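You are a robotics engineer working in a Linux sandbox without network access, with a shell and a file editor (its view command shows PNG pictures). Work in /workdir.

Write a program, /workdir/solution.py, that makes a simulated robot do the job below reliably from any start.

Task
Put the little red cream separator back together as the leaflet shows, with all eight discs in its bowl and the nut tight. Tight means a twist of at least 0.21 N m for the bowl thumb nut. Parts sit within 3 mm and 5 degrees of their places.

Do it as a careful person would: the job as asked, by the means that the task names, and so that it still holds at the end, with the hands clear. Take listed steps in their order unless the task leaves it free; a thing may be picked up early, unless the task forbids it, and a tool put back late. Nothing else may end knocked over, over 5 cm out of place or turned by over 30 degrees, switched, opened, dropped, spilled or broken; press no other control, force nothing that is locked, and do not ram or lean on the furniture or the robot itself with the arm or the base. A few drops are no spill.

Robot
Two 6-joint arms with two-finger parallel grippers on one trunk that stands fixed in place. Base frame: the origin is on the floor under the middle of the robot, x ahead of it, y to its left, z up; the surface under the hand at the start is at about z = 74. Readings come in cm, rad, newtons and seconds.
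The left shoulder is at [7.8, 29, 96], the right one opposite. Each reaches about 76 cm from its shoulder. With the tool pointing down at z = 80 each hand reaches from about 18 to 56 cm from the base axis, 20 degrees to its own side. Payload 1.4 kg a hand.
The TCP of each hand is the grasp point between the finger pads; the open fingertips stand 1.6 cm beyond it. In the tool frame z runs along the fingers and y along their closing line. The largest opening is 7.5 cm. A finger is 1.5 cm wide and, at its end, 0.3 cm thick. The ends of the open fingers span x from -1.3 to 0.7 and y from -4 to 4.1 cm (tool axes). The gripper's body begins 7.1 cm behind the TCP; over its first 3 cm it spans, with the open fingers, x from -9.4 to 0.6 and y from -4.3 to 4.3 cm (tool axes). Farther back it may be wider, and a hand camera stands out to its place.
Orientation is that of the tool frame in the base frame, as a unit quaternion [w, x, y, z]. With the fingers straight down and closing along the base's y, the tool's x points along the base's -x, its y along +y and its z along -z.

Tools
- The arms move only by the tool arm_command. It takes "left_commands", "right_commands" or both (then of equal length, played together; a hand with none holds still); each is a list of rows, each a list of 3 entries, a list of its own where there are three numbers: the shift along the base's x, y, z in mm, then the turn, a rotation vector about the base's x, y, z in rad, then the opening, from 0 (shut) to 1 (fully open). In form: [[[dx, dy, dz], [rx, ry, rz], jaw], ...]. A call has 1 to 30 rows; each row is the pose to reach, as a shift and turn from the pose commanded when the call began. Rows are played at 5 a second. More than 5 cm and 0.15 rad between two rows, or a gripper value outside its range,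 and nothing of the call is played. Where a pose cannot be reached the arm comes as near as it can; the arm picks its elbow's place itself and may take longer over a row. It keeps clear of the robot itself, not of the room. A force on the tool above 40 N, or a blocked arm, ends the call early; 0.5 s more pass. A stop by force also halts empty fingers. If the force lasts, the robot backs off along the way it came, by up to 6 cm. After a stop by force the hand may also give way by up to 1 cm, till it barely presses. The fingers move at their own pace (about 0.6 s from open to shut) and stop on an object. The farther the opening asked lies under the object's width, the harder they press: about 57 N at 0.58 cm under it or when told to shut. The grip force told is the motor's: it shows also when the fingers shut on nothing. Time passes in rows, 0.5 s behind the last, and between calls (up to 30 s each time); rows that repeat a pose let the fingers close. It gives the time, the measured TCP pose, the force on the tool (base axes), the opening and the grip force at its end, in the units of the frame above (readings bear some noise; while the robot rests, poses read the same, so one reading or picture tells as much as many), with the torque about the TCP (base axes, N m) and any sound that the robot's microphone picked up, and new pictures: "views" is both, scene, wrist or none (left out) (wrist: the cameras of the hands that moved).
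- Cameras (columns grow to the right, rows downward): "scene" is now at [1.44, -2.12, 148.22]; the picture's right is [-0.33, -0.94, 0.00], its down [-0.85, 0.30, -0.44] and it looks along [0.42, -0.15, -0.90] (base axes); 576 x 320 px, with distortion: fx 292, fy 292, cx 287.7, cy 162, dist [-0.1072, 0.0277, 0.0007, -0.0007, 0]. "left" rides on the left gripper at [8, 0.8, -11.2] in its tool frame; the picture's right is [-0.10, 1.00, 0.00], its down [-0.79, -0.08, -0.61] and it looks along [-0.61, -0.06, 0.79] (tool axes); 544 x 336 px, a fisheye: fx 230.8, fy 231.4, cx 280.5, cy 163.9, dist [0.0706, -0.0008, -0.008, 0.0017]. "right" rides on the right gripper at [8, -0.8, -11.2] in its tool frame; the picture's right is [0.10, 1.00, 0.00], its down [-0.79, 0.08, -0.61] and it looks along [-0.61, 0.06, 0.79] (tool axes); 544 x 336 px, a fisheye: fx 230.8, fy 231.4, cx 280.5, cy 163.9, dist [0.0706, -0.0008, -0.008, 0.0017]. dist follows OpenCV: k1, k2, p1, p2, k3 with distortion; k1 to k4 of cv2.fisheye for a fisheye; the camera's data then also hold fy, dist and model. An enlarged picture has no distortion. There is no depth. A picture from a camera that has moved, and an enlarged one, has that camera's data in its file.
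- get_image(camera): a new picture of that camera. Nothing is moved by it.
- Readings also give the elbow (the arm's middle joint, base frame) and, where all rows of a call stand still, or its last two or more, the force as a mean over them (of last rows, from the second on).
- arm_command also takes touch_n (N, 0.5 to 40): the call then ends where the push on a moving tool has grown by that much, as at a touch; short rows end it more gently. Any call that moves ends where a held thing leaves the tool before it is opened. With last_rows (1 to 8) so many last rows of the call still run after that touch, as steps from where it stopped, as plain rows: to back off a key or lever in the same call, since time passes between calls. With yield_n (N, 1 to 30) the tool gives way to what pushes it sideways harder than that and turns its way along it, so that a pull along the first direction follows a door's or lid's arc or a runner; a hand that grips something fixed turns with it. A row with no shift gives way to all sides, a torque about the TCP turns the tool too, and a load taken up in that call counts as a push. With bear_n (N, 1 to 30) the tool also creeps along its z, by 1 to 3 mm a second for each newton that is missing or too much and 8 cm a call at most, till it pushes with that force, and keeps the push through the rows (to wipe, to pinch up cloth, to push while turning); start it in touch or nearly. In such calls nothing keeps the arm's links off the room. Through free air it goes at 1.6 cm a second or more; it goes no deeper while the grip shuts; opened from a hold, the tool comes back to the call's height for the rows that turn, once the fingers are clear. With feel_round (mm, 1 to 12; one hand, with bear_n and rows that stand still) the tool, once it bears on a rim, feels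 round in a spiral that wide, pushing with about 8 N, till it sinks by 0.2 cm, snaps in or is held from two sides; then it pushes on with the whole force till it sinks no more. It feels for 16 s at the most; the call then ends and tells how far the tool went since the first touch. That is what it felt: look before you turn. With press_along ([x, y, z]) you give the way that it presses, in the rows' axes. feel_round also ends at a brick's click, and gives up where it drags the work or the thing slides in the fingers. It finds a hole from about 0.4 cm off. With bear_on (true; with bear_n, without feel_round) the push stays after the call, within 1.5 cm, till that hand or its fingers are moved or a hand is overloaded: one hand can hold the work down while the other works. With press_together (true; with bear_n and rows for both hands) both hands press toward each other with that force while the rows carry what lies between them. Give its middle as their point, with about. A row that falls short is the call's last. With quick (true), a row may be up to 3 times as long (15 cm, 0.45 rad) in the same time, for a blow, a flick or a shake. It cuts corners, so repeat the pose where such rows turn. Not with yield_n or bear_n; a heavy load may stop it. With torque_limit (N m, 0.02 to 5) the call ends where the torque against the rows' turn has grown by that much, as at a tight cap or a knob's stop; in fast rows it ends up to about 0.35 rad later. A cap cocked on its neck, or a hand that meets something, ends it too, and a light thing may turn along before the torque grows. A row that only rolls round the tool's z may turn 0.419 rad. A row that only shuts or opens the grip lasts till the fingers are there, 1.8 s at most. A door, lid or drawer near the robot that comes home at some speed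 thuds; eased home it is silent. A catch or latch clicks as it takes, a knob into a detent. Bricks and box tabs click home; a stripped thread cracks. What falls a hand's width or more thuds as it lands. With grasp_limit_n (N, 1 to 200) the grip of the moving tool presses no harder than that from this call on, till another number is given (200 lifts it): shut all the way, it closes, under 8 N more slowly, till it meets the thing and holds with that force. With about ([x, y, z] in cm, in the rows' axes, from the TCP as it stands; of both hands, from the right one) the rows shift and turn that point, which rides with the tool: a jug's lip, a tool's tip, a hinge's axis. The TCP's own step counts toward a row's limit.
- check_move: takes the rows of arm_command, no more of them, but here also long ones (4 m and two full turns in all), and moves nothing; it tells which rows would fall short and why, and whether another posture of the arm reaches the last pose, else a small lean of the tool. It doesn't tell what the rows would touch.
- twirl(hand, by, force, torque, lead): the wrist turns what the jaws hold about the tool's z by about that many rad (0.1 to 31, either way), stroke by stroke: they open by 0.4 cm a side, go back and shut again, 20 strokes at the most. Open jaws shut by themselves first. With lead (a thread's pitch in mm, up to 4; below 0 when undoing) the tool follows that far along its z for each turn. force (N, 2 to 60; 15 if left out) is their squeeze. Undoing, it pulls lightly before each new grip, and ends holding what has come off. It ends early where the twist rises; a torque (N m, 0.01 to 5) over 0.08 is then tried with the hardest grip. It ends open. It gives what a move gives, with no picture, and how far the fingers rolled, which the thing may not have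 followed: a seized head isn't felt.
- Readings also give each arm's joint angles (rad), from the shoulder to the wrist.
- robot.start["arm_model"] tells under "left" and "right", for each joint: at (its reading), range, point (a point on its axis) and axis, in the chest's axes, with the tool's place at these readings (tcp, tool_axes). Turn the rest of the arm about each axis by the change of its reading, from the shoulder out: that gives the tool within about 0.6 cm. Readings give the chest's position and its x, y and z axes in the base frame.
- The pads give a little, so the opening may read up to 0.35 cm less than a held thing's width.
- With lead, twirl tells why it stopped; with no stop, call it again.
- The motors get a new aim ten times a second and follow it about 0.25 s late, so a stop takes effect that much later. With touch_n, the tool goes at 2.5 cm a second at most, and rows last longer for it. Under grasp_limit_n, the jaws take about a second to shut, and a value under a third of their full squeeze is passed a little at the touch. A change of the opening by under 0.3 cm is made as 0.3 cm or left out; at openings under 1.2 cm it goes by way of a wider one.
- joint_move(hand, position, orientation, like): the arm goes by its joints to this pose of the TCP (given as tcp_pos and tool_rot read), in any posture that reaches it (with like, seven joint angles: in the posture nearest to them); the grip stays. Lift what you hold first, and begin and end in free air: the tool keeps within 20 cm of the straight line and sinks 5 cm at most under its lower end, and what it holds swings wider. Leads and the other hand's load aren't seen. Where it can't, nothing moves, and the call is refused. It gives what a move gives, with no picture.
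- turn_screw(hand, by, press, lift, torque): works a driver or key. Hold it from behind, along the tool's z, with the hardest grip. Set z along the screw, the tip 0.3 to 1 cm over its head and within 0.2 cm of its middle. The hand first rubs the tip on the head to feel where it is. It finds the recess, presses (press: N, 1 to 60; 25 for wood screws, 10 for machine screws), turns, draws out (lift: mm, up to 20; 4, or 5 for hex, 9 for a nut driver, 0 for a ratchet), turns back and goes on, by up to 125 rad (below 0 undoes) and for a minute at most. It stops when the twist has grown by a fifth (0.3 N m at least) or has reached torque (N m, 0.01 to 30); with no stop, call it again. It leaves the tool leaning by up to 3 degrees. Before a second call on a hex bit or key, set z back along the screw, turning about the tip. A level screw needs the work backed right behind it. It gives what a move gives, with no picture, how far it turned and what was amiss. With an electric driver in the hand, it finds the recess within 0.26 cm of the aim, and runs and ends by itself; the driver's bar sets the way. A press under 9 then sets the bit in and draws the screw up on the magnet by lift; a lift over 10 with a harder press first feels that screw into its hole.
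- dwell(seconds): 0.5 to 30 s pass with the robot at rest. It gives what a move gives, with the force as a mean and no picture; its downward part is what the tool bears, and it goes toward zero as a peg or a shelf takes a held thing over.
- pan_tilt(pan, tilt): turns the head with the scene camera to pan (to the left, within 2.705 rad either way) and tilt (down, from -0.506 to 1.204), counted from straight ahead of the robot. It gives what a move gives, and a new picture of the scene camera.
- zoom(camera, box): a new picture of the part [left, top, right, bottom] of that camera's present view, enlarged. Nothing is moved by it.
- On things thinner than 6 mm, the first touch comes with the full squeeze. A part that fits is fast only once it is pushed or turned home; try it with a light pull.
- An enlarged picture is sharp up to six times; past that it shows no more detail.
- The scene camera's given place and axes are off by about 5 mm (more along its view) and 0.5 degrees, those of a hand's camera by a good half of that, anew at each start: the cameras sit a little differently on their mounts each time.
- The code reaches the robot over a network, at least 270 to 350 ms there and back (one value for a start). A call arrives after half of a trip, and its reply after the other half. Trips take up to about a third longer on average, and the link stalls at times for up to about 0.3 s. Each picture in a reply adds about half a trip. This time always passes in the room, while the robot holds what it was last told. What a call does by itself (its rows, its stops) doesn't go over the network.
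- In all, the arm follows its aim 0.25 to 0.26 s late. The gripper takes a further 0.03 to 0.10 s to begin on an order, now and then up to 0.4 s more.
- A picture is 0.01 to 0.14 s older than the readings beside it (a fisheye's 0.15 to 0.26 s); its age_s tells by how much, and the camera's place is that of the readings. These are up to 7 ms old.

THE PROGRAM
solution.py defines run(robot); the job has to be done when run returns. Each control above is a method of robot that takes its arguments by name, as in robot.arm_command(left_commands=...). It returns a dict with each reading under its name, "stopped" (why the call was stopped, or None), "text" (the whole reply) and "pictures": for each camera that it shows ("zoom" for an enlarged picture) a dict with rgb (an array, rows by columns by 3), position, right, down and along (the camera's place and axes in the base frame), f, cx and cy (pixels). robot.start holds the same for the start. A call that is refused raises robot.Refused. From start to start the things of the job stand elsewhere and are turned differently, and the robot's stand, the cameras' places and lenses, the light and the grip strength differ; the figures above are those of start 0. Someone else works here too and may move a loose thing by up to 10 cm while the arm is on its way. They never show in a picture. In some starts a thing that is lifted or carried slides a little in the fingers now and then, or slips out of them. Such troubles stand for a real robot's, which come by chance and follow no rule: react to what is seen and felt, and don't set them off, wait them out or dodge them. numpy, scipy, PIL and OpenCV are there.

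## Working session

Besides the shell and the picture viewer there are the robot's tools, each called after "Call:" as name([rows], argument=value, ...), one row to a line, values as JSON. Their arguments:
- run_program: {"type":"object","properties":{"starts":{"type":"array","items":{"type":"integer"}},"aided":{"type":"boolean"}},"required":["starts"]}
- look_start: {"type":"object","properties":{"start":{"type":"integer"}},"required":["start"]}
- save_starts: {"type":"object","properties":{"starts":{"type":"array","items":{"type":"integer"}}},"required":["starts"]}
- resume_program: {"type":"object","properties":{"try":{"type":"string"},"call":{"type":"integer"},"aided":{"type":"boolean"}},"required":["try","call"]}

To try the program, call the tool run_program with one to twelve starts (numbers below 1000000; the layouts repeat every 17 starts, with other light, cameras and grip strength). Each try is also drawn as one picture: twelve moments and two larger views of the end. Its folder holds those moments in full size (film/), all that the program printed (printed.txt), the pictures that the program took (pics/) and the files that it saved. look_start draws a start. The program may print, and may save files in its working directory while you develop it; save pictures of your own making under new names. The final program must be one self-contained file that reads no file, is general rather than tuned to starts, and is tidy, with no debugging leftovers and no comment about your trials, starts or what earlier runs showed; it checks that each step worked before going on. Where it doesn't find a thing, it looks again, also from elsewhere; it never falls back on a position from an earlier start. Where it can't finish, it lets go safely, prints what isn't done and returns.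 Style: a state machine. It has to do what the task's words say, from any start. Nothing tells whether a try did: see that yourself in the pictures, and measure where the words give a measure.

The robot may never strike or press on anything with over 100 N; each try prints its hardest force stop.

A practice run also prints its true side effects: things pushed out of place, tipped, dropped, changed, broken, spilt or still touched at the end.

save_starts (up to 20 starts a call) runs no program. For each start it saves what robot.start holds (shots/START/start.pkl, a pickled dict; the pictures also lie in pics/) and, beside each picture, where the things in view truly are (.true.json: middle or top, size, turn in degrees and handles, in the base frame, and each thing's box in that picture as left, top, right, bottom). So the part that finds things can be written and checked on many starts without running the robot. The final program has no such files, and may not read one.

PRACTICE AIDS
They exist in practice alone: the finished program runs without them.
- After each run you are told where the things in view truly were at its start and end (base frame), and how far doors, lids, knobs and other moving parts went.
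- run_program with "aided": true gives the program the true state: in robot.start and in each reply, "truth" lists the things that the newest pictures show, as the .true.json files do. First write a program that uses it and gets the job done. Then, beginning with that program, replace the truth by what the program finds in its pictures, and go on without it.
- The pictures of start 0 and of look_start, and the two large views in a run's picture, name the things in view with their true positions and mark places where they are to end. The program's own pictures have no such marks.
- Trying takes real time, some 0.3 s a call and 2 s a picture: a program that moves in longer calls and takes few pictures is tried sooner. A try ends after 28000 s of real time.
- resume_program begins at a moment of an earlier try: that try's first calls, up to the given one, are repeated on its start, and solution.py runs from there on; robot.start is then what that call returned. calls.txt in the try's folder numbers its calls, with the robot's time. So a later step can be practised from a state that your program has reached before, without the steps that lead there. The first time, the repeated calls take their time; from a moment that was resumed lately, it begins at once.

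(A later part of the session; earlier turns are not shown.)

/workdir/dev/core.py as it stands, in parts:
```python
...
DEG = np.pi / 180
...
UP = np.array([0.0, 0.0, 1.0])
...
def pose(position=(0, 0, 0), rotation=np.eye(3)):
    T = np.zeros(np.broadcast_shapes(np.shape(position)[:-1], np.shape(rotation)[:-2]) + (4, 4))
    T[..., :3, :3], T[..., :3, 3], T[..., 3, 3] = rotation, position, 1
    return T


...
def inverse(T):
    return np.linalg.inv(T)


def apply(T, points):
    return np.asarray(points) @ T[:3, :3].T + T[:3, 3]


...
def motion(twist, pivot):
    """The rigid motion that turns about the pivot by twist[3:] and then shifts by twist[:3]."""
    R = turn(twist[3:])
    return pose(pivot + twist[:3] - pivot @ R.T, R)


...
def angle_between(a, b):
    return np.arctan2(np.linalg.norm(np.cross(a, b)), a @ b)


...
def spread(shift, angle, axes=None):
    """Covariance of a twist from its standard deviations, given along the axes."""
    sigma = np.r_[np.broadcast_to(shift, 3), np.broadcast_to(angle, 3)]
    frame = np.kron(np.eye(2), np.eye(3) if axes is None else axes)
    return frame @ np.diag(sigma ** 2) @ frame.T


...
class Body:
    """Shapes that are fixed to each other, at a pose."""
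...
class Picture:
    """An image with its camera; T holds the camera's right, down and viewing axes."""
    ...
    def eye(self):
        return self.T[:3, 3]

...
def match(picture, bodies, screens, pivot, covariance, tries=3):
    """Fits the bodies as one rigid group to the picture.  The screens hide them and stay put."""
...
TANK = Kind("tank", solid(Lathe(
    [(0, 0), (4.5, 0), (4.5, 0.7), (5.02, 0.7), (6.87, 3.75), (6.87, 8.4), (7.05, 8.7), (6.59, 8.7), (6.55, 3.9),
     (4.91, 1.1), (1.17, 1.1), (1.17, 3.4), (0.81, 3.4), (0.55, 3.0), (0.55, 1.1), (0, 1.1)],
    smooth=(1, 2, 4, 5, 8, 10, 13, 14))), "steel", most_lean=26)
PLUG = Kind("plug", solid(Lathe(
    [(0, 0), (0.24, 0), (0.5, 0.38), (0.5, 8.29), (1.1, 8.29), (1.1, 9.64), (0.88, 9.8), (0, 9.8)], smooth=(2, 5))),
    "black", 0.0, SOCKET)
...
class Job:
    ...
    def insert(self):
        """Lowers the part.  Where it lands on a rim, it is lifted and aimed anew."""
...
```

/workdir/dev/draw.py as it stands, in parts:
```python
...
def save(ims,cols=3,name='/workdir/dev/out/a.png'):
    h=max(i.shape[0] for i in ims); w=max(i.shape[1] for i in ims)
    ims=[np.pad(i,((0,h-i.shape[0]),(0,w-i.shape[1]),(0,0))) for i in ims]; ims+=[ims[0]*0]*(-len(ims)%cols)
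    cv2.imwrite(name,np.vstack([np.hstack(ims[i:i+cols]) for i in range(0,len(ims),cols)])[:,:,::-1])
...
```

View /workdir/runs/040_start128/film.png

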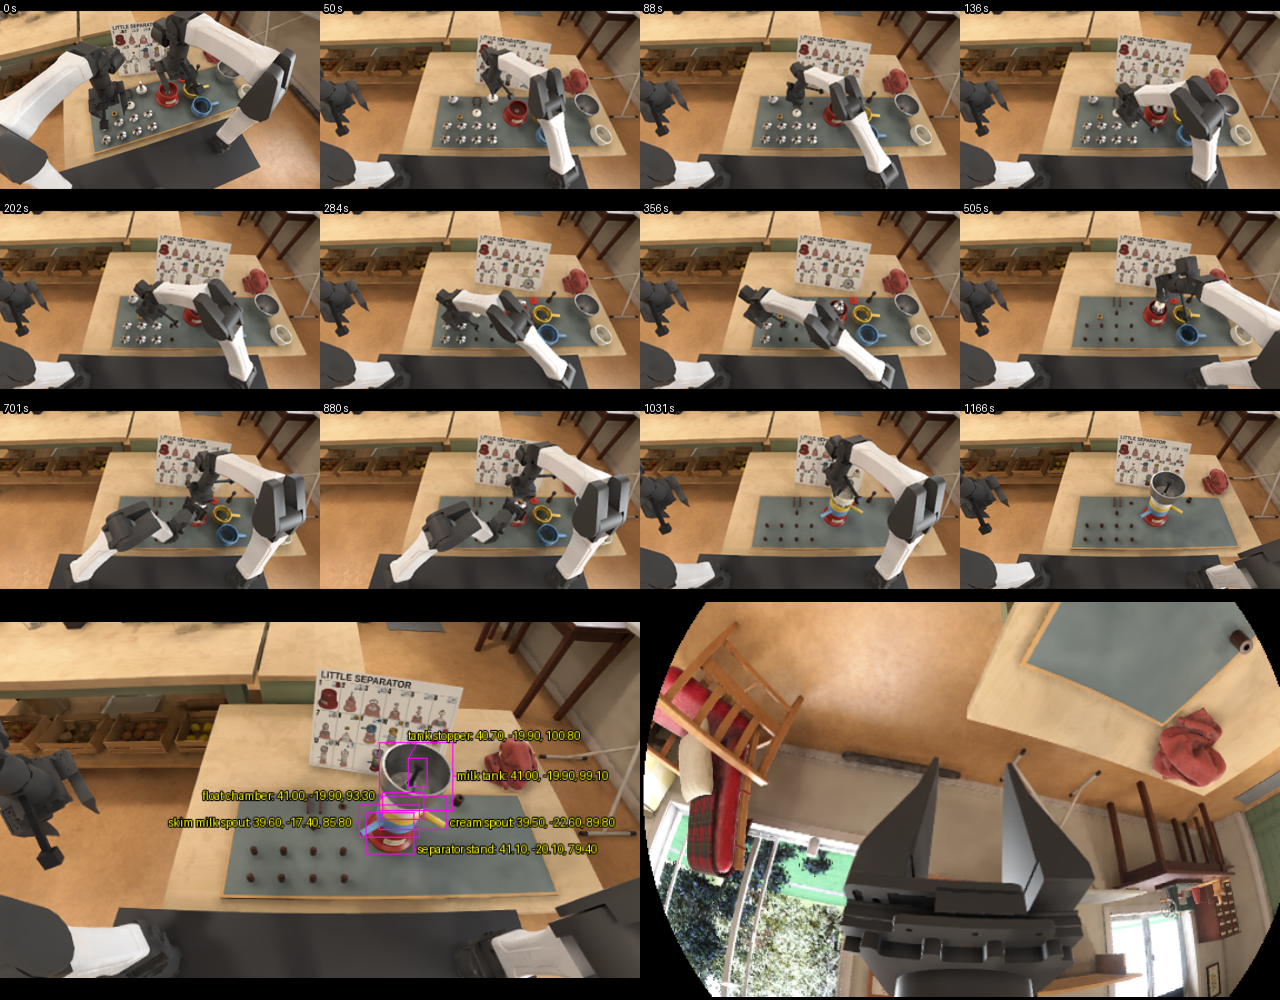

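```bash
cd /workdir; python3 - <<'E'
from PIL import Image, ImageDraw
for name,starts in (('a',range(119,125)),('b',range(125,131))):
    W=Image.new('RGB',(1280,3*360))
    for i,s in enumerate(starts):
        im=Image.open(f'runs/040_start{s}/film.png').crop((0,620,640,980)); ImageDraw.Draw(im).text((5,5),str(s),fill='white'); W.paste(im,((i%2)*640,(i//2)*360))
    W.save(f'dev/out/end_{name}.png')
E
head -5 runs/040_start128/calls.txt; ls runs/040_start128/pics | head; ls runs/040_start128/pics | wc -l; for d in runs/040_*; do echo $d $(ls $d/pics/*.png | wc -l) $(awk '{print $4}' $d/calls.txt | sort | uniq -c | tr '\n' ' '); done
```

```text
1 4.3 s arm_command
2 9.2 s arm_command
3 10.7 s pan_tilt
4 11.3 s zoom
5 11.9 s zoom
000_left.json
000_left.png
000_right.json
000_right.png
000_scene.json
000_scene.png
004_scene.json
004_scene.png
005_zoom.json
005_zoom.png
206
runs/040_start119 109 349 arm_command 9 dwell 4 get_image 1 pan_tilt 101 zoom
runs/040_start120 125 524 arm_command 13 dwell 4 get_image 1 pan_tilt 117 zoom
runs/040_start121 109 387 arm_command 3 dwell 4 get_image 1 pan_tilt 101 zoom
runs/040_start122 100 349 arm_command 4 get_image 1 pan_tilt 92 zoom
runs/040_start123 112 465 arm_command 1 dwell 4 get_image 1 pan_tilt 104 zoom
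runs/040_start124 106 417 arm_command 2 dwell 4 get_image 1 pan_tilt 98 zoom
runs/040_start125 104 371 arm_command 6 dwell 4 get_image 1 pan_tilt 96 zoom
runs/040_start126 103 395 arm_command 2 dwell 4 get_image 1 pan_tilt 95 zoom
runs/040_start127 119 379 arm_command 19 dwell 4 get_image 1 pan_tilt 111 zoom
runs/040_start128 103 353 arm_command 5 dwell 4 get_image 1 pan_tilt 95 zoom
runs/040_start129 124 405 arm_command 19 dwell 4 get_image 1 pan_tilt 116 zoom
runs/040_start130 100 471 arm_command 1 dwell 4 get_image 1 pan_tilt 92 zoom
```

View /workdir/dev/out/end_a.png

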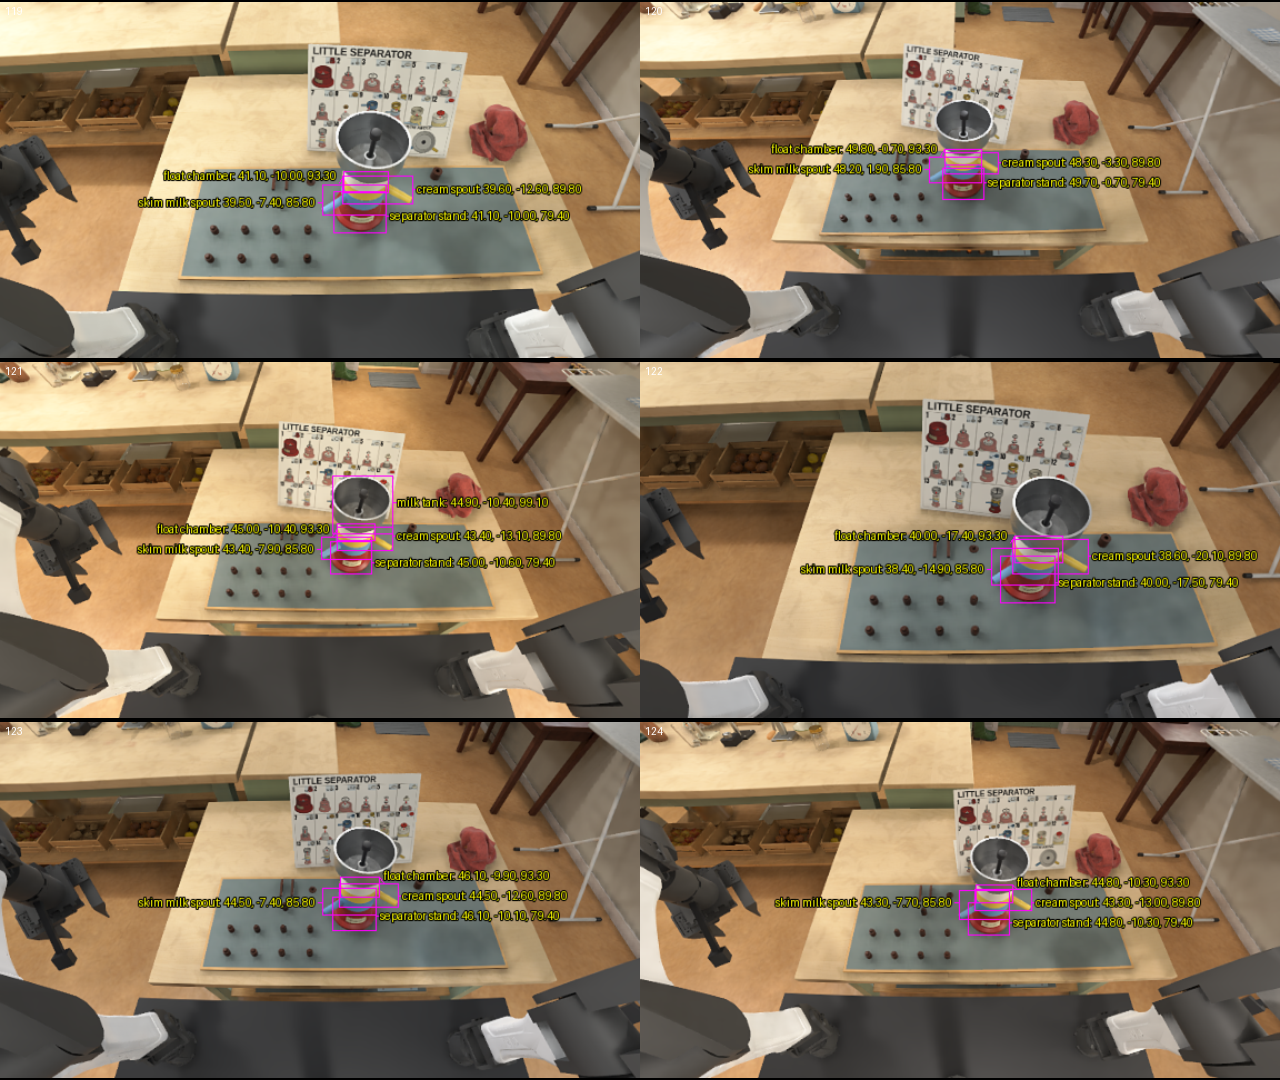

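View /workdir/dev/out/end_b.png

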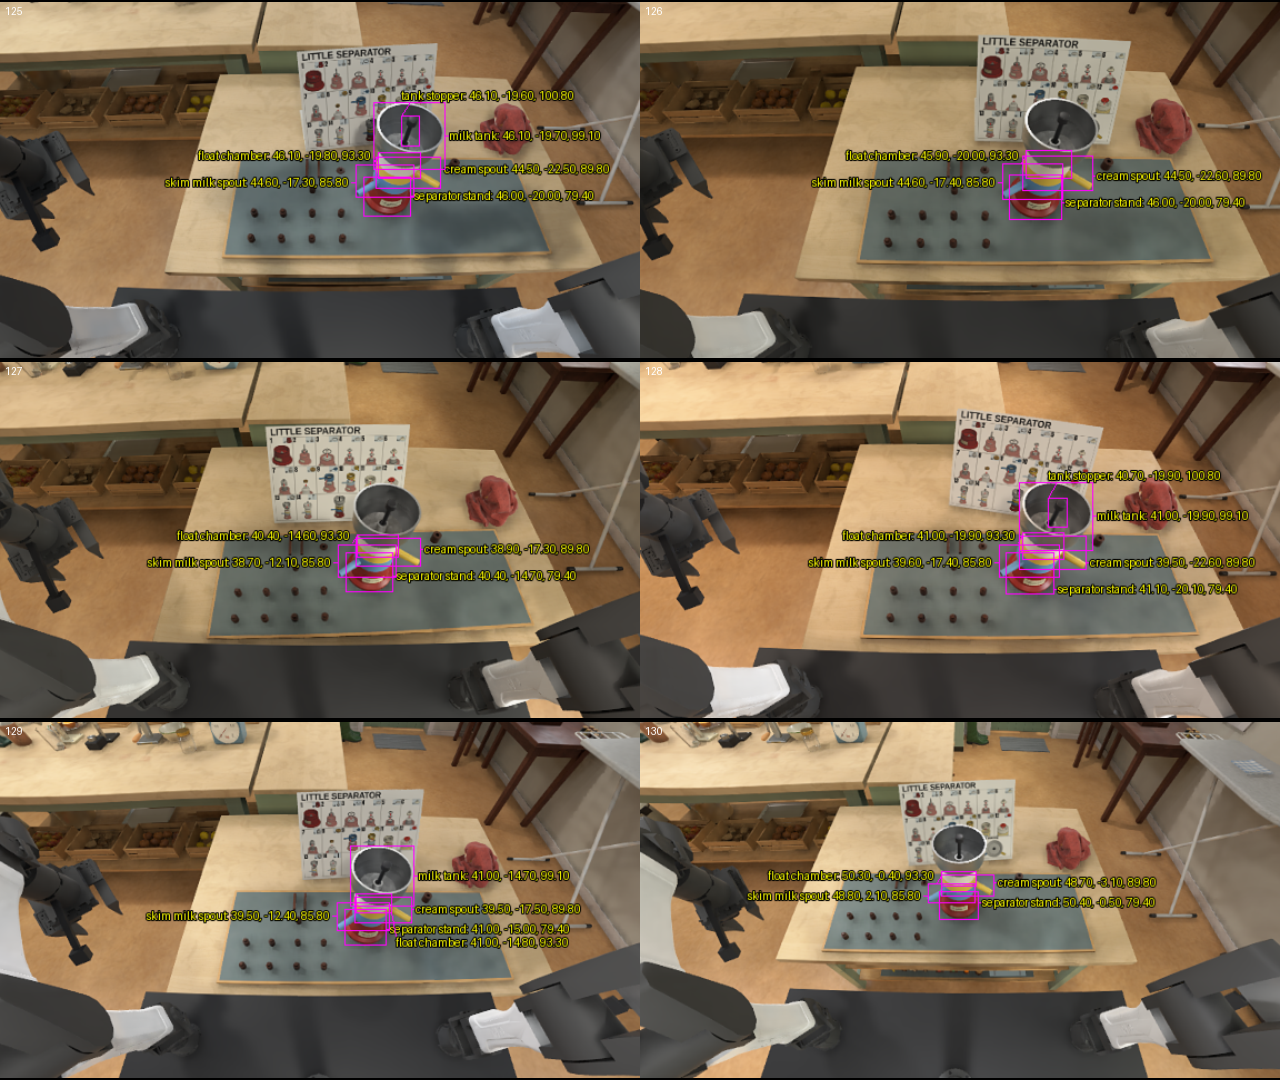

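```bash
cd /workdir; sed -n 96,108p dev/src/c_parts.py; grep -n "^class Picture" -A40 dev/src/b_vision.py | head -75; grep -n "^def match" -A40 dev/src/b_vision.py; cat dev/show.py | head -30; ls runs/040_start128/pics | tail -6; cat runs/040_start128/pics/$(ls runs/040_start128/pics | grep zoom.json | tail -1); grep -h "^END" runs/038_*/printed.txt runs/039_*/printed.txt | tr ';' '\n' | grep -i "stopper\|milk tank" | uniq | head -60
```

```text
CHAMBER = Kind("float chamber", solid(Lathe(
    [(0, 0), (4.5, 0), (4.5, 0.7), (5.2, 0.7), (5.2, 4.24), (4.57, 4.3), (4.57, 0.9), (3.2, 0.9), (3.2, 2.31),
     (2.97, 2.45), (2.95, 0.9), (0, 0.9)], smooth=(1, 2, 6, 7))), "white", most_lean=26)
FLOAT = Kind("float", solid(Lathe(
    [(0, 0), (2.4, 0), (2.76, 0.33), (2.76, 1.07), (2.62, 1.22), (0.69, 1.2), (0.69, 2.3), (0.59, 2.48), (0, 2.48)],
    smooth=(1, 3, 6))), "red")
TANK = Kind("tank", solid(Lathe(
    [(0, 0), (4.5, 0), (4.5, 0.7), (5.02, 0.7), (6.87, 3.75), (6.87, 8.4), (7.05, 8.7), (6.59, 8.7), (6.55, 3.9),
     (4.91, 1.1), (1.17, 1.1), (1.17, 3.4), (0.81, 3.4), (0.55, 3.0), (0.55, 1.1), (0, 1.1)],
    smooth=(1, 2, 4, 5, 8, 10, 13, 14))), "steel", most_lean=26)
PLUG = Kind("plug", solid(Lathe(
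    [(0, 0), (0.24, 0), (0.5, 0.38), (0.5, 8.29), (1.1, 8.29), (1.1, 9.64), (0.88, 9.8), (0, 9.8)], smooth=(2, 5))),
    "black", 0.0, SOCKET)
8:class Picture:
9-    """An image with its camera; T holds the camera's right, down and viewing axes."""
10-
11-    def __init__(self, data):
12-        self.T = camera_pose(data)
13-        self.focal = np.array([data["f"], data.get("fy", data["f"])])
14-        self.centre = np.array([data["cx"], data["cy"]])
15-        self.lens, self.k = data.get("model"), data.get("dist")
16-        self.rgb = np.asarray(data["rgb"])[..., :3]
17-        self.size = np.array(self.rgb.shape[1::-1])
18-        self.tone = cv2.GaussianBlur(16 * np.sqrt(self.rgb.astype(np.float32) + 8), (0, 0), 0.8)
19-        self.grain = 3 + 3 * float(np.median(np.linalg.norm(self.tone[::4, 1::4] - self.tone[::4, :-1:4], axis=-1)))
20-        self.maps = {}
21-
22-    @property
23-    def eye(self):
24-        return self.T[:3, 3]
25-
26-    def project(self, points):
27-        local = (np.asarray(points) - self.eye) @ self.T[:3, :3]
28-        k = self.k
29-        if self.lens == "fisheye":
30-            r = np.linalg.norm(local[..., :2], axis=-1, keepdims=True) + 1e-9
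31-            t = np.arctan2(r, local[..., 2:])
32-            plane = local[..., :2] / r * t * (1 + k[0] * t ** 2 + k[1] * t ** 4 + k[2] * t ** 6 + k[3] * t ** 8)
33-        else:
34-            plane = local[..., :2] / np.maximum(local[..., 2:], 1e-3)
35-            if self.lens is not None:
36-                r2 = np.minimum((plane ** 2).sum(-1, keepdims=True), 3)
37-                skew = np.array([k[3], k[2]])
38-                plane = plane * (1 + k[0] * r2 + k[1] * r2 ** 2 + 2 * (plane @ skew)[..., None]) + r2 * skew
39-        return plane * self.focal + self.centre
40-
41-    def shows(self, pixels, margin=3):
42-        return ((pixels > margin) & (pixels < self.size - 1 - margin)).all(-1)
43-
44-    def sample(self, pixels, image=None):
45-        flat = pixels.reshape(-1, 2).astype(np.float32)
46-        grid = np.resize(flat, (len(flat) // 1024 + 1, 1024, 2))
47-        values = cv2.remap(self.tone if image is None else image, grid, None, cv2.INTER_LINEAR,
48-                           borderMode=cv2.BORDER_REPLICATE)
202:def match(picture, bodies, screens, pivot, covariance, tries=3):
203-    """Fits the bodies as one rigid group to the picture.  The screens hide them and stay put."""
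204-    prior = np.linalg.inv(covariance)
205-    outline = visible_outline(picture, bodies, screens)
206-    if len(outline[0]) < 20:
207-        return Fit(np.zeros(6), np.zeros((6, 6)), 0.0, 0)
208-    coarse = [part[::max(1, len(part) // 400)] for part in outline]
209-    starts = guesses(picture, outline, pivot, covariance, tries) if tries else [np.zeros(6)]
210-    results = [snap(picture, coarse, pivot, prior, start, (7, 5, 4, 3, 2)) for start in starts]
211-    twist = max(results, key=lambda r: r[2] - 0.002 * r[0] @ prior @ r[0])[0]
212-    move = motion(twist, pivot)
213-    points, tangents = visible_outline(picture, displaced(bodies, move), screens)
214-    if len(points) < 20:
215-        return Fit(np.zeros(6), np.zeros((6, 6)), 0.0, 0)
216-    outline = apply(inverse(move), points), tangents @ move[:3, :3]
217-    twist, info, support = snap(picture, outline, pivot, prior, twist, (3, 2, 2))
218-    return Fit(twist, info, support, len(points))
219-
220-
221-def search(picture, kind, guess, reach, count, rough=0.0):
222-    """Scores and likely poses of a part, best first: the guess, shifted level by up to reach (x, y).
223-
224-    rough: by how much the guess's outline may differ from the part's.
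225-    """
226-    distance = np.linalg.norm(guess[:3, 3] - picture.eye)
227-    blur = max(2, int(np.ceil(rough * picture.focal[0] / distance)))
228-    tile, cells = distance / 7, int(np.ceil(picture.focal[0] / 7 / (1.75 * blur)))
229-    steps = (np.arange(cells) + 0.5) * tile / cells - tile / 2
230-    offsets = np.stack(np.meshgrid(steps, steps, 0), -1).reshape(-1, 3)
231-    places, scores = [np.zeros((0, 3))], [np.zeros(0)]
232-    for x, y in itertools.product(*[np.arange(-r + tile / 2, r + tile / 2, tile) for r in reach]):
233-        body = Body(solid(kind.shape), pose((x, y, 0)) @ guess)
234-        if not picture.shows(picture.project(body.middle), -picture.focal[0] / 14):
235-            continue
236-        surface = body.surface(picture.eye)
237-        shifts = picture.project(body.middle + offsets[:, None]) - picture.project(body.middle)
238-        share = picture.coloured(picture.project(surface[::max(1, len(surface) // 24)]) + shifts, kind.colour).mean(1)
239-        likely = share > 0.4
240-        if likely.any():
241-            pixels, normals = evenly(picture, *body.outline(picture.eye), 70)
242-            places.append(body.position + offsets[likely])
import sys,pickle
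from draw import *
K={k.name:k for k in KINDS}
def bodies(d):
    B=[Body(K[n].pieces,T) for n,T,h in d['parts']]
    if d['held']: B.append(Body(K[d['held'][0]].pieces,d['held'][1]))
    return B
def one(f,raw=False,k=1,gamma=.8):
    d=pickle.load(open(f,'rb')); p=undump(d); B=bodies(d)
    sc=[gripper_body(d['tool'],d['width'])] if d['tool'] is not None else []
    im=overlay(p,[] if raw else B,sc,k=k,gamma=gamma)
    cv2.putText(im,f.split('/')[-2][-9:]+' '+f.split('/')[-1][1:5]+' '+d['what'],(4,14),0,.5,(255,255,0),1); return im
if __name__=='__main__':
    a=sys.argv[1:]; raw='-r' in a; k=2 if '-2' in a else 1; a=[x for x in a if x[0]!='-']
    ims=[]
    for x in a:
        r,ns=x.split(':'); import glob; D=glob.glob(f'/workdir/runs/{r}')[0]
        ims+=[one(f'{D}/p{int(n):04d}.pkl',raw,k) for n in ns.split(',')]
    save(ims,cols=min(len(ims),3 if len(ims)!=4 else 2))
501_zoom.json
501_zoom.png
510_zoom.json
510_zoom.png
512_zoom.json
512_zoom.png
{"position": [2.57, 0.0, 148.99], "right": [0.0007, -1.0, 0.0], "down": [-0.841, -0.0006, -0.541], "along": [0.541, 0.0004, -0.841], "f": 1071.2, "cx": -4.2, "cy": 115.5, "age_s": 0.126}
```

```bash
cd /workdir/dev; cat > t90.py <<'E'
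import sys,glob,json
sys.path.insert(0,'/workdir/dev')
from core import *
from PIL import Image
np.set_printoptions(precision=2,suppress=True)
ST={119:(41.1,-10),120:(49.7,-.7),121:(45,-10.6),122:(40,-17.5),123:(46.1,-10.1),124:(44.8,-10.3),125:(46,-20),126:(46,-20),127:(40.4,-14.7),128:(41.1,-20.1),129:(41,-15),130:(50.4,-.5)}
def load(f):
    d=json.load(open(f)); d['rgb']=np.array(Image.open(f[:-4]+'png').convert('RGB')); return Picture(d)
def fit(p,bs,sc,piv,cov,n=2):
    for i in range(n):
        f=match(p,bs,sc,piv,cov,5 if i==0 else 0); M=motion(f.twist,piv)
        for b in bs: b.T=M@b.T
    return f
ims=[]
for s,(x,y) in ST.items():
    fs=sorted(glob.glob(f'/workdir/runs/040_start{s}/pics/*_zoom.json'))
    out=[]
    for f in fs[-2:]:
        p=load(f); scene=p.eye[2]>140
        tank=Body(TANK.pieces,pose((x,y,94.75))); plug=Body(PLUG.pieces,pose((x,y,95.85)))
        ft=fit(p,[tank],[plug],tank.position+UP*5,spread(np.array([.6,.6,.5]),np.array([1,1,.1] if scene else [3,3,.1])*DEG),3)
        plug.T=tank.T@pose(UP*1.1)
        fp=fit(p,[plug],[tank],plug.position+UP*1,spread(np.array([.04,.04,.04]),np.array([3,3,.1])*DEG),3)
        rel=inverse(tank.T)@plug.T; mid=tank.T[:3,:3]@(apply(rel,np.array([0,0,4.9]))*[1,1,0])
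        out.append(f"{'scene' if scene else 'hand '} tank {ft.support:.2f} plug {fp.support:.2f} mid {mid[:2]} {np.linalg.norm(mid):.2f} lean {angle_between(rel[:3,2],UP)/DEG:.1f}")
    print(s,' | '.join(out))
E
grep -n "^class Body" -A8 core.py; grep -n "^class Kind" -A14 core.py | grep -n "pieces\|shape"; OMP_NUM_THREADS=1 python3 t90.py
```

```text
259:class Body:
260-    """Shapes that are fixed to each other, at a pose."""
261-
262-    def __init__(self, pieces, T):
263-        self.pieces, self.T = pieces, T
264-
265-    @property
266-    def position(self):
267-        return self.T[:3, 3]
3:684-    pieces: list
11:692-    def shape(self):
12:693-        return self.pieces[0][0]
119 hand  tank 0.72 plug 0.44 mid [-0.14 -0.06] 0.15 lean 2.2 | scene tank 0.85 plug 0.82 mid [ 0.03 -0.15] 0.15 lean 2.2
120 hand  tank 0.15 plug 0.11 mid [ 0.05 -0.08] 0.09 lean 1.3 | scene tank 0.79 plug 0.69 mid [ 0.04 -0.04] 0.06 lean 1.1
121 hand  tank 0.77 plug 0.40 mid [-0.18 -0.14] 0.23 lean 3.2 | scene tank 0.85 plug 0.79 mid [-0.01 -0.22] 0.22 lean 3.3
122 hand  tank 0.74 plug 0.35 mid [-0.17 -0.02] 0.17 lean 2.5 | scene tank 0.83 plug 0.79 mid [ 0.04 -0.14] 0.15 lean 2.0
123 hand  tank 0.84 plug 0.47 mid [-0.2   0.03] 0.20 lean 3.0 | scene tank 0.87 plug 0.75 mid [ 0.04 -0.06] 0.07 lean 1.2
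124 hand  tank 0.83 plug 0.57 mid [-0.11 -0.05] 0.12 lean 1.9 | scene tank 0.83 plug 0.69 mid [ 0.04 -0.12] 0.12 lean 1.9
125 hand  tank 0.77 plug 0.52 mid [0.05 0.04] 0.06 lean 0.7 | scene tank 0.83 plug 0.68 mid [0.07 0.05] 0.09 lean 1.3
126 hand  tank 0.79 plug 0.47 mid [0.04 0.  ] 0.04 lean 0.6 | scene tank 0.81 plug 0.69 mid [0.08 0.02] 0.08 lean 1.4
127 hand  tank 0.72 plug 0.45 mid [-0.22 -0.2 ] 0.30 lean 4.7 | scene tank 0.80 plug 0.77 mid [-0.05 -0.3 ] 0.30 lean 4.6
128 hand  tank 0.79 plug 0.40 mid [-0.22 -0.06] 0.23 lean 3.5 | scene tank 0.81 plug 0.72 mid [ 0.   -0.16] 0.16 lean 2.3
129 hand  tank 0.40 plug 0.59 mid [-0.36 -0.04] 0.36 lean 5.1 | scene tank 0.84 plug 0.74 mid [-0.06 -0.28] 0.29 lean 4.4
130 hand  tank 0.81 plug 0.35 mid [-0.01 -0.09] 0.09 lean 1.4 | scene tank 0.82 plug 0.71 mid [ 0.01 -0.04] 0.04 lean 0.7
```

```bash
cd /workdir; sed -n 272,362p dev/src/g_job.py; sed -n 563,620p dev/src/g_job.py; for d in runs/036_* runs/037_*; do r=$(basename $d); echo "$r $(dev/lg.sh $r '== step 18' | grep "== step\|aim\|descend [-.0-9]\|verify\|setback" | sed 's/^ *\[[0-9]* [0-9]*s\] //; s/ at \[.*//; s/== step 18 plug//; s/ g[0-9]*$//' | tr '\n' '|' | cut -c1-260)"; done
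```

```text
    def measure_tower(self, body):
        """Measures the tower in a picture that holds the body, too.  Returns the picture and whether it was seen."""
        rim = self.world.rim
        crown = rim.points()
        picture = self.arm.look(np.vstack([body.points(), crown[crown[:, 2] > rim.top - 0.5]]))
        marks = dict.fromkeys([rim, self.support, self.world.tower[-1]])
        fits = [self.world.observe(picture, mark, [body]) for mark in marks]
        self.note("tower", fits)
        return picture, any(fit.support > GOOD_FIT for fit in fits)

    def measure_load(self, picture):
        """Measures how the part sits in the fingers; it may have swung round between them.  Returns if it was seen."""
        arm, held = self.arm, self.held
        pivot, screens = apply(arm.tool, self.plan.contact), self.world.screens(picture, [held])
        slide, swivel = (0.2, 1) if self.step.bearing is None else (0.1, 2.7)   # a spout pivots about its pinched wall

        def fitted(angle, scale):
            body = Body(held.pieces, motion(np.r_[0, 0, 0, angle * arm.tool[:3, 1]], pivot) @ held.T)
            prior = spread(np.array([slide, 0.04, 0.2]), np.array([1, 3, swivel]) * DEG, arm.tool[:3, :3]) * scale ** 2
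            fit = match(picture, [body], screens, pivot, prior, tries=3)
            return fit, Body(held.pieces, motion(fit.twist, pivot) @ body.T)

        def worth(fit, body):
            """The length of edges that the pose explains, if enough; near the expected pose less will do."""
            change = sizes(twist_to(held.T, body.T))
            if fit.support < (0.33 if np.all(change < (0.25, 0.25, 12 * DEG)) else self.part.good_fit):
                return 0.0
            share, length = coverage(picture, body, screens)
            return max(share - CHANCE_FIT, 0.01) * length * (1 - 0.15 * change[2])

        options = [fitted(0, 1)]
        if options[0][0].support < 0.5:
            swings = np.linspace(-1, 1, 13) * (90 if self.part.kind.tumbles else 36) * DEG
            options += [fitted(angle, 3) for angle in swings]
        fit, body = max(options, key=lambda option: worth(*option))
        seen = worth(fit, body) > 0
        if seen:
            self.load.T = inverse(arm.tool) @ body.T
        self.note("measure", picture, fit, twist_to(held.T, body.T))
        return seen

    def measure_held(self):
        """Measures the tower and the held part.  Returns for each whether it was seen."""
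        if not self.grips():
            raise Slipped
        picture, tower_seen = self.measure_tower(self.held)
        return tower_seen, self.measure_load(picture)

    def measure_placed(self, depth=0.0):
        """Measures the part that was let go, so deep under its seat or higher.  Returns whether it was seen."""
        world, part = self.world, self.part
        part.T = expected = lined_up(part.T, self.seat(-depth))
        middle = part.middle
        if part in world.parts:
            world.take_out(part)
        picture, _ = self.measure_tower(part)
        world.parts.append(part)

        def fit_at(guess, scale):
            part.T = guess
            level = 0.03 if part.kind in (DISC, DIVIDER) else 0.12      # the tube guides these closely
            noise = spread(np.array([level, level, 0.2]) * scale, [2 * DEG * scale, 2 * DEG * scale, part.kind.turns])
            world.belief.renew(part, noise, self.support.rates(part.position))
            return world.fit(picture, part, tries=3)

        def likely(fit):
            """A leaning part has to show its outline and its colour well; for an upright one less will do."""
            body = Body(part.pieces, motion(fit.twist, part.middle) @ part.T)
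            share = picture.coloured(picture.project(body.surface(picture.eye)), part.kind.colour).mean()
            offset = body.middle - middle
            if body.lean < 4 * DEG and np.linalg.norm(offset) < 0.3:
                shown = fit.support > 0.33 and share + fit.support > 0.65
            else:
                shown = fit.support > GOOD_FIT and share > 0.2 + 0.1 * (body.lean > 8 * DEG)
            return shown and -self.step.under < offset[2] < self.step.mouth + 1

        stuck = [raised(expected, height) for height in np.arange(0, self.step.mouth + 0.7, 1.2)]
        if part.kind in (RING, NUT, FLOAT):
            stuck += [pose(middle - Body(part.pieces, T).middle) @ T
                      for T in part.kind.attitudes() if 0.3 < T[2, 2] < 1]
        support, best = 0.0, None
        for scale, guesses in ((1, [expected]), (1, [raised(expected, 0.3)]), (3, stuck)):
            for guess in guesses if support < GOOD_FIT else ():
                fit = fit_at(guess, scale)[2]
                if fit.support > support and likely(fit):
                    support, best = fit.support, (guess, scale)
        part.T = expected
        if best:
            world.take_in(picture, *fit_at(*best))
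        self.note("verify", picture, [(support, best[1])] if best else [], self.off_seat())

    def align(self):
        """Lines the part up with its seat and brings it to just over the seat's mouth."""
        seen = self.measure_held()
        if not all(seen):
            self.rise(2.0)
            seen = self.measure_held()
        if not seen[0]:
            return self.look_for_tower
        if not (seen[1] and self.can_insert()):
            self.setback("is not held fit for its seat")
            if not seen[1]:
                self.part.doubt()
            return self.put_back
        self.arm.move([(self.tool_over_seat(self.clear_height() - 0.3), True, SLOW),
                       (self.tool_over_seat(self.step.mouth + 0.8), True, 1.0)])
        return self.aim

    def aim(self):
        height = self.step.mouth + 0.8
        for _ in range(3):
            self.measure_held()
            if not self.can_insert():
                self.setback("sits badly in the fingers")
                return self.put_back
            goal = self.tool_over_seat(height)
            level, _, askew = sizes(twist_to(self.held.T, goal @ self.load.T))
            self.arm.settle(goal, (0.07, 0.35))
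            self.note("aim", level, askew / DEG, twist_to(self.held.T, self.seat_for(self.held.T, height)))
            if level < 0.4 and askew < 3 * DEG:
                break
        return self.insert

    def insert(self):
        """Lowers the part.  Where it lands on a rim, it is lifted and aimed anew."""
        step = self.step
        if step.drop:
            stages = [(self.lowest(), self.lowest() + (0.9 if step.kind is RING else 0.55))]
        else:
            stages = [(-step.push, np.clip(step.mouth / 2, 0.35, 0.6))]
        if step.mouth - 1.1 > stages[0][0] + 0.5:
            stages.insert(0, (step.mouth - 1.1, step.mouth - 0.5))
        for (height, bar), speed in zip(stages, (SLOW, 1.0)):
            reached = self.lower(height, speed)
            if reached > bar or level_distance(self.held.position, self.seat()[:3, 3]) > step.aside:
                self.setback("does not go onto its seat")
                self.arm.move([(self.tool_over_seat(max(step.mouth, reached) + 0.8), True, SLOW)])
                return self.aim
        if step.kind is RING:
            self.arm.settle(self.tool_over_seat(height), (0.1, 0.2), 2)
            self.note("settled", twist_to(self.tool_over_seat(0), self.arm.tool))
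        return self.release

    def release(self):
        if self.load:
            self.part.T, self.load = self.held.T, None
        rise = self.clear_height() + 0.5 - self.off_seat()[2]
        self.let_go(self.arm, self.grip.opening, max(rise, pick_rise(self.part)))
036_start100  right cost .1 tilt 40|aim .14 .27 [.06 -.09 -.01] [-.2 .2 0]|descend 1.20 [.09 .03 1.36] [.2 -.4 0] F[2 2 2]|descend -.50 [.1 .03 -.17] [.3 -1 0] F[3 1 5]|verify .68 1 [.08 .02 -.18] [-.3 1.2 0]|
036_start101  right cost 1.0 tilt 50|aim .20 .13 [.03 -.03 .02] [-.1 -.1 0]|descend 1.20 [.1 .06 1.44] [.2 -.4 0] F[2 1 2]|descend -.50 [.15 .08 -.07] [.3 -.7 0] F[2 2 2]|verify .61 1 [.04 .05 -.23] [-.7 1.7 0]|
036_start85  right cost .1 tilt 40|aim .09 .03 [.03 -.03 -.09] [-.1 0 0]|descend 1.20 [.07 .07 1.34] [.4 -.6 0] F[3 1 2]|descend -.50 [.18 .12 -.23] [.6 -.9 0] F[2 1 4]|verify .48 1 [.02 -.01 -.16] [.2 -.5 0]|
036_start86  right cost 2.6 tilt 55|aim .16 .49 [.02 -.07 -.07] [0 0 0]|descend 1.20 [.07 .05 1.4] [.3 -.7 0] F[3 3 1]|descend -.50 [.04 .09 -.06] [.6 -.9 0] F[-2 -1 -1]|verify .50 1 [.01 .02 -.18] [-.7 1 0]|
036_start88  right cost .1 tilt 40|aim .08 .32 [.07 -.03 -.03] [0 -.3 0]|descend 1.20 [.09 .12 1.38] [.2 -.2 0] F[1 -1 0]|descend -.50 [.09 .12 -.19] [.4 -.6 0] F[1 1 1]|verify .62 1 [.04 .07 -.17] [.1 1.3 0]|
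036_start89  right cost .4 tilt 45|aim .09 .17 [-.03 .03 .02] [.2 .1 0]|descend 1.20 [.09 .07 1.26] [.1 -.5 0] F[2 1 2]|descend -.50 [.17 .08 -.17] [.4 -.6 0] F[2 1 2]|verify .41 1 [-.01 .01 .06] [.7 -.8 0]|
036_start90  right cost .4 tilt 40|aim .18 .30 [-.02 -.02 .06] [-.1 0 0]|descend 1.20 [.07 .06 1.36] [.3 -.4 0] F[2 1 2]|descend -.50 [.12 .14 -.21] [.5 -.5 0] F[4 1 1]|verify .53 1 [.02 .05 -.15] [-.2 .4 0]|
036_start92  right cost .1 tilt 40|aim .04 .29 [.04 .01 -.07] [.3 .1 0]|descend 1.20 [.2 .11 1.27] [.1 -.4 0] F[6 1 4]|descend -.50 [.17 .12 -.18] [.2 -.6 0] F[2 1 3]|verify .44 1 [.03 .06 -.11] [.3 .7 0]|
036_start94  right cost .1 tilt 40|aim .13 .14 [.04 .03 .05] [.1 0 0]|descend 1.20 [.11 .05 1.31] [.1 -.4 0] F[2 0 2]|descend -.50 [.17 .03 -.14] [.2 -.5 0] F[1 0 4]|verify .54 1 [-.04 .03 -.24] [1 -2.2 0]|
036_start95  right cost .1 tilt 40|aim .10 .12 [-.01 -.02 .07] [0 .1 0]|descend 1.20 [.08 .08 1.39] [.1 .1 0] F[5 2 3]|descend -.50 [.17 .12 -.26] [.1 -.1 0] F[-2 0 -3]|verify .60 1 [.01 -.04 -.09] [.6 -2.1 0]|
036_start97  right cost .1 tilt 40|aim .14 .36 [-.01 -.04 -.05] [0 .1 0]|descend 1.20 [.1 .1 1.27] [.2 -.3 0] F[2 0 1]|descend -.50 [.21 .12 -.25] [.4 -.6 0] F[2 2 3]|verify .55 1 [.06 .02 -.16] [-.9 .8 0]|
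036_start99  right cost .5 tilt 45|aim .11 .32 [.08 -.17 -.01] [-.1 .2 0]|descend 1.20 [.13 .09 1.43] [.2 -.1 0] F[2 0 3]|descend -.50 [.17 .11 -.19] [.2 -.2 0] F[4 2 2]|verify .50 1 [0 0 -.17] [.1 -1.2 0]|
037_start102  right cost .1 tilt 40|aim .16 .21 [-.07 .01 -.04] [0 -.1 0]|descend 1.20 [.04 .08 1.31] [.4 -.6 0] F[4 1 3]|descend -.50 [.07 .04 -.16] [.5 -.8 0] F[0 1 2]|verify .66 1 [.08 .01 -.14] [-1.3 .9 0]|
037_start103  right cost 2.8 tilt 60|aim .02 .46 [.03 -.05 -.07] [.1 -.1 0]|descend 1.20 [.09 .12 1.55] [.4 -.6 0] F[2 2 1]|descend -.50 [.08 .14 -.09] [.6 -1 0] F[3 3 2]|verify .60 1 [-.02 .01 -.2] [-.3 .5 0]|
037_start104  right cost .2 tilt 40|aim .08 .26 [.08 .01 -.19] [-.1 -.2 0]|descend 1.20 [.07 0 1.38] [.2 -.3 0] F[1 0 1]|descend -.50 [.15 .02 -.2] [.5 -.8 0] F[4 2 3]|verify .46 1 [-.03 -.04 -.09] [2 -2.5 0]|
037_start105  right cost .1 tilt 40|aim .21 .10 [.05 .07 -.02] [.1 -.2 0]|descend 1.20 [.14 .04 1.3] [.1 -.3 0] F[2 0 1]|descend -.50 [.14 .05 -.23] [.3 -.8 0] F[2 0 3]|verify .55 1 [-.01 .06 -.23] [1 -1.4 0]|
037_start108  right cost .1 tilt 40|aim .13 .16 [-.07 -.02 -.11] [-.1 .2 0]|descend 1.20 [.05 .12 1.31] [.2 -.8 0] F[7 2 4]|descend -.50 [.13 .06 -.18] [.1 -.9 0] F[2 0 4]|verify .64 1 [.03 .04 -.21] [-.1 .1 0]|
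037_start109  right cost .1 tilt 40|aim .12 .37 [-.01 -.03 .06] [0 .2 0]|descend 1.20 [-.01 -.01 1.51] [.1 -.2 0] F[2 1 2]|descend -.50 [.17 .02 -.24] [.1 -.3 0] F[2 1 3]|verify .60 1 [.02 .03 -.22] [.5 -.3 0]|
037_start110  right cost .2 tilt 40|aim .10 .24 [.08 .06 -.1] [.2 -.1 0]|descend 1.20 [.12 .04 1.31] [.1 -.2 0] F[2 1 2]|descend -.50 [.18 .06 -.21] [.4 -.9 0] F[5 2 3]|verify .66 1 [-.01 .04 -.23] [1 -1.5 0]|
037_start111  right cost .1 tilt 40|aim .12 .54 [.02 -.02 -.09] [.2 -.2 0]|descend 1.20 [.05 .16 1.36] [.4 -.7 0] F[2 1 3]|descend -.50 [.09 .07 -.15] [.5 -.9 0] F[2 1 3]|verify .69 1 [.01 .03 -.23] [.4 -.7 0]|
037_start113  right cost 1.8 tilt 55|aim .18 .57 [-.03 -.03 -.15] [0 .2 0]|descend 1.20 [.17 .11 1.35] [.4 -.6 0] F[4 3 3]|descend -.50 [.14 .12 -.12] [.7 -.8 0] F[-4 -2 -3]|verify .63 1 [.02 .07 -.23] [-1.1 1.8 0]|
037_start115  right cost .4 tilt 45|aim .08 .50 [-.05 .07 -.13] [.4 .3 0]|descend 1.20 [.11 .15 1.34] [.5 -.4 0] F[2 2 2]|descend -.50 [.13 .12 -.09] [.6 -.6 0] F[1 1 1]|verify .42 1 [.02 -.04 .01] [1.5 -.8 0]|
037_start116  right cost .5 tilt 45|aim .04 .22 [-.03 -.03 -.08] [0 .2 0]|descend 1.20 [.08 .05 1.4] [.1 -.4 0] F[3 1 2]|descend -.50 [.11 .05 -.15] [.2 -.7 0] F[6 3 3]|verify .47 1 [.01 -.07 -.01] [-.1 -2.1 0]|
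037_start118  right cost 1.0 tilt 50|aim .11 .34 [.02 .11 .02] [.3 -.1 0]|descend 1.20 [.11 .07 1.44] [0 -.6 0] F[7 2 5]|descend -.50 [.18 .05 -.16] [.3 -1.2 0] F[2 2 3]|verify .46 1 [-.01 .02 -.13] [-.5 -1.8 0]|
```

```bash
cd /workdir/dev; python3 - <<'E'
import glob
from PIL import Image, ImageDraw
W=Image.new('RGB',(4*400,3*330))
for i,s in enumerate((125,126,127,128,129,121)):
    fs=sorted(glob.glob(f'/workdir/runs/040_start{s}/pics/*_zoom.png'))
    for j,f in enumerate(fs[-2:]):
        im=Image.open(f).convert('RGB'); im.thumbnail((400,330)); ImageDraw.Draw(im).text((4,4),f'{s} {f[-12:]}',fill='yellow'); W.paste(im,(((2*i+j)%4)*400,((2*i+j)//4)*330))
W.save('out/a.png')
E
```

```text
(no output)
```

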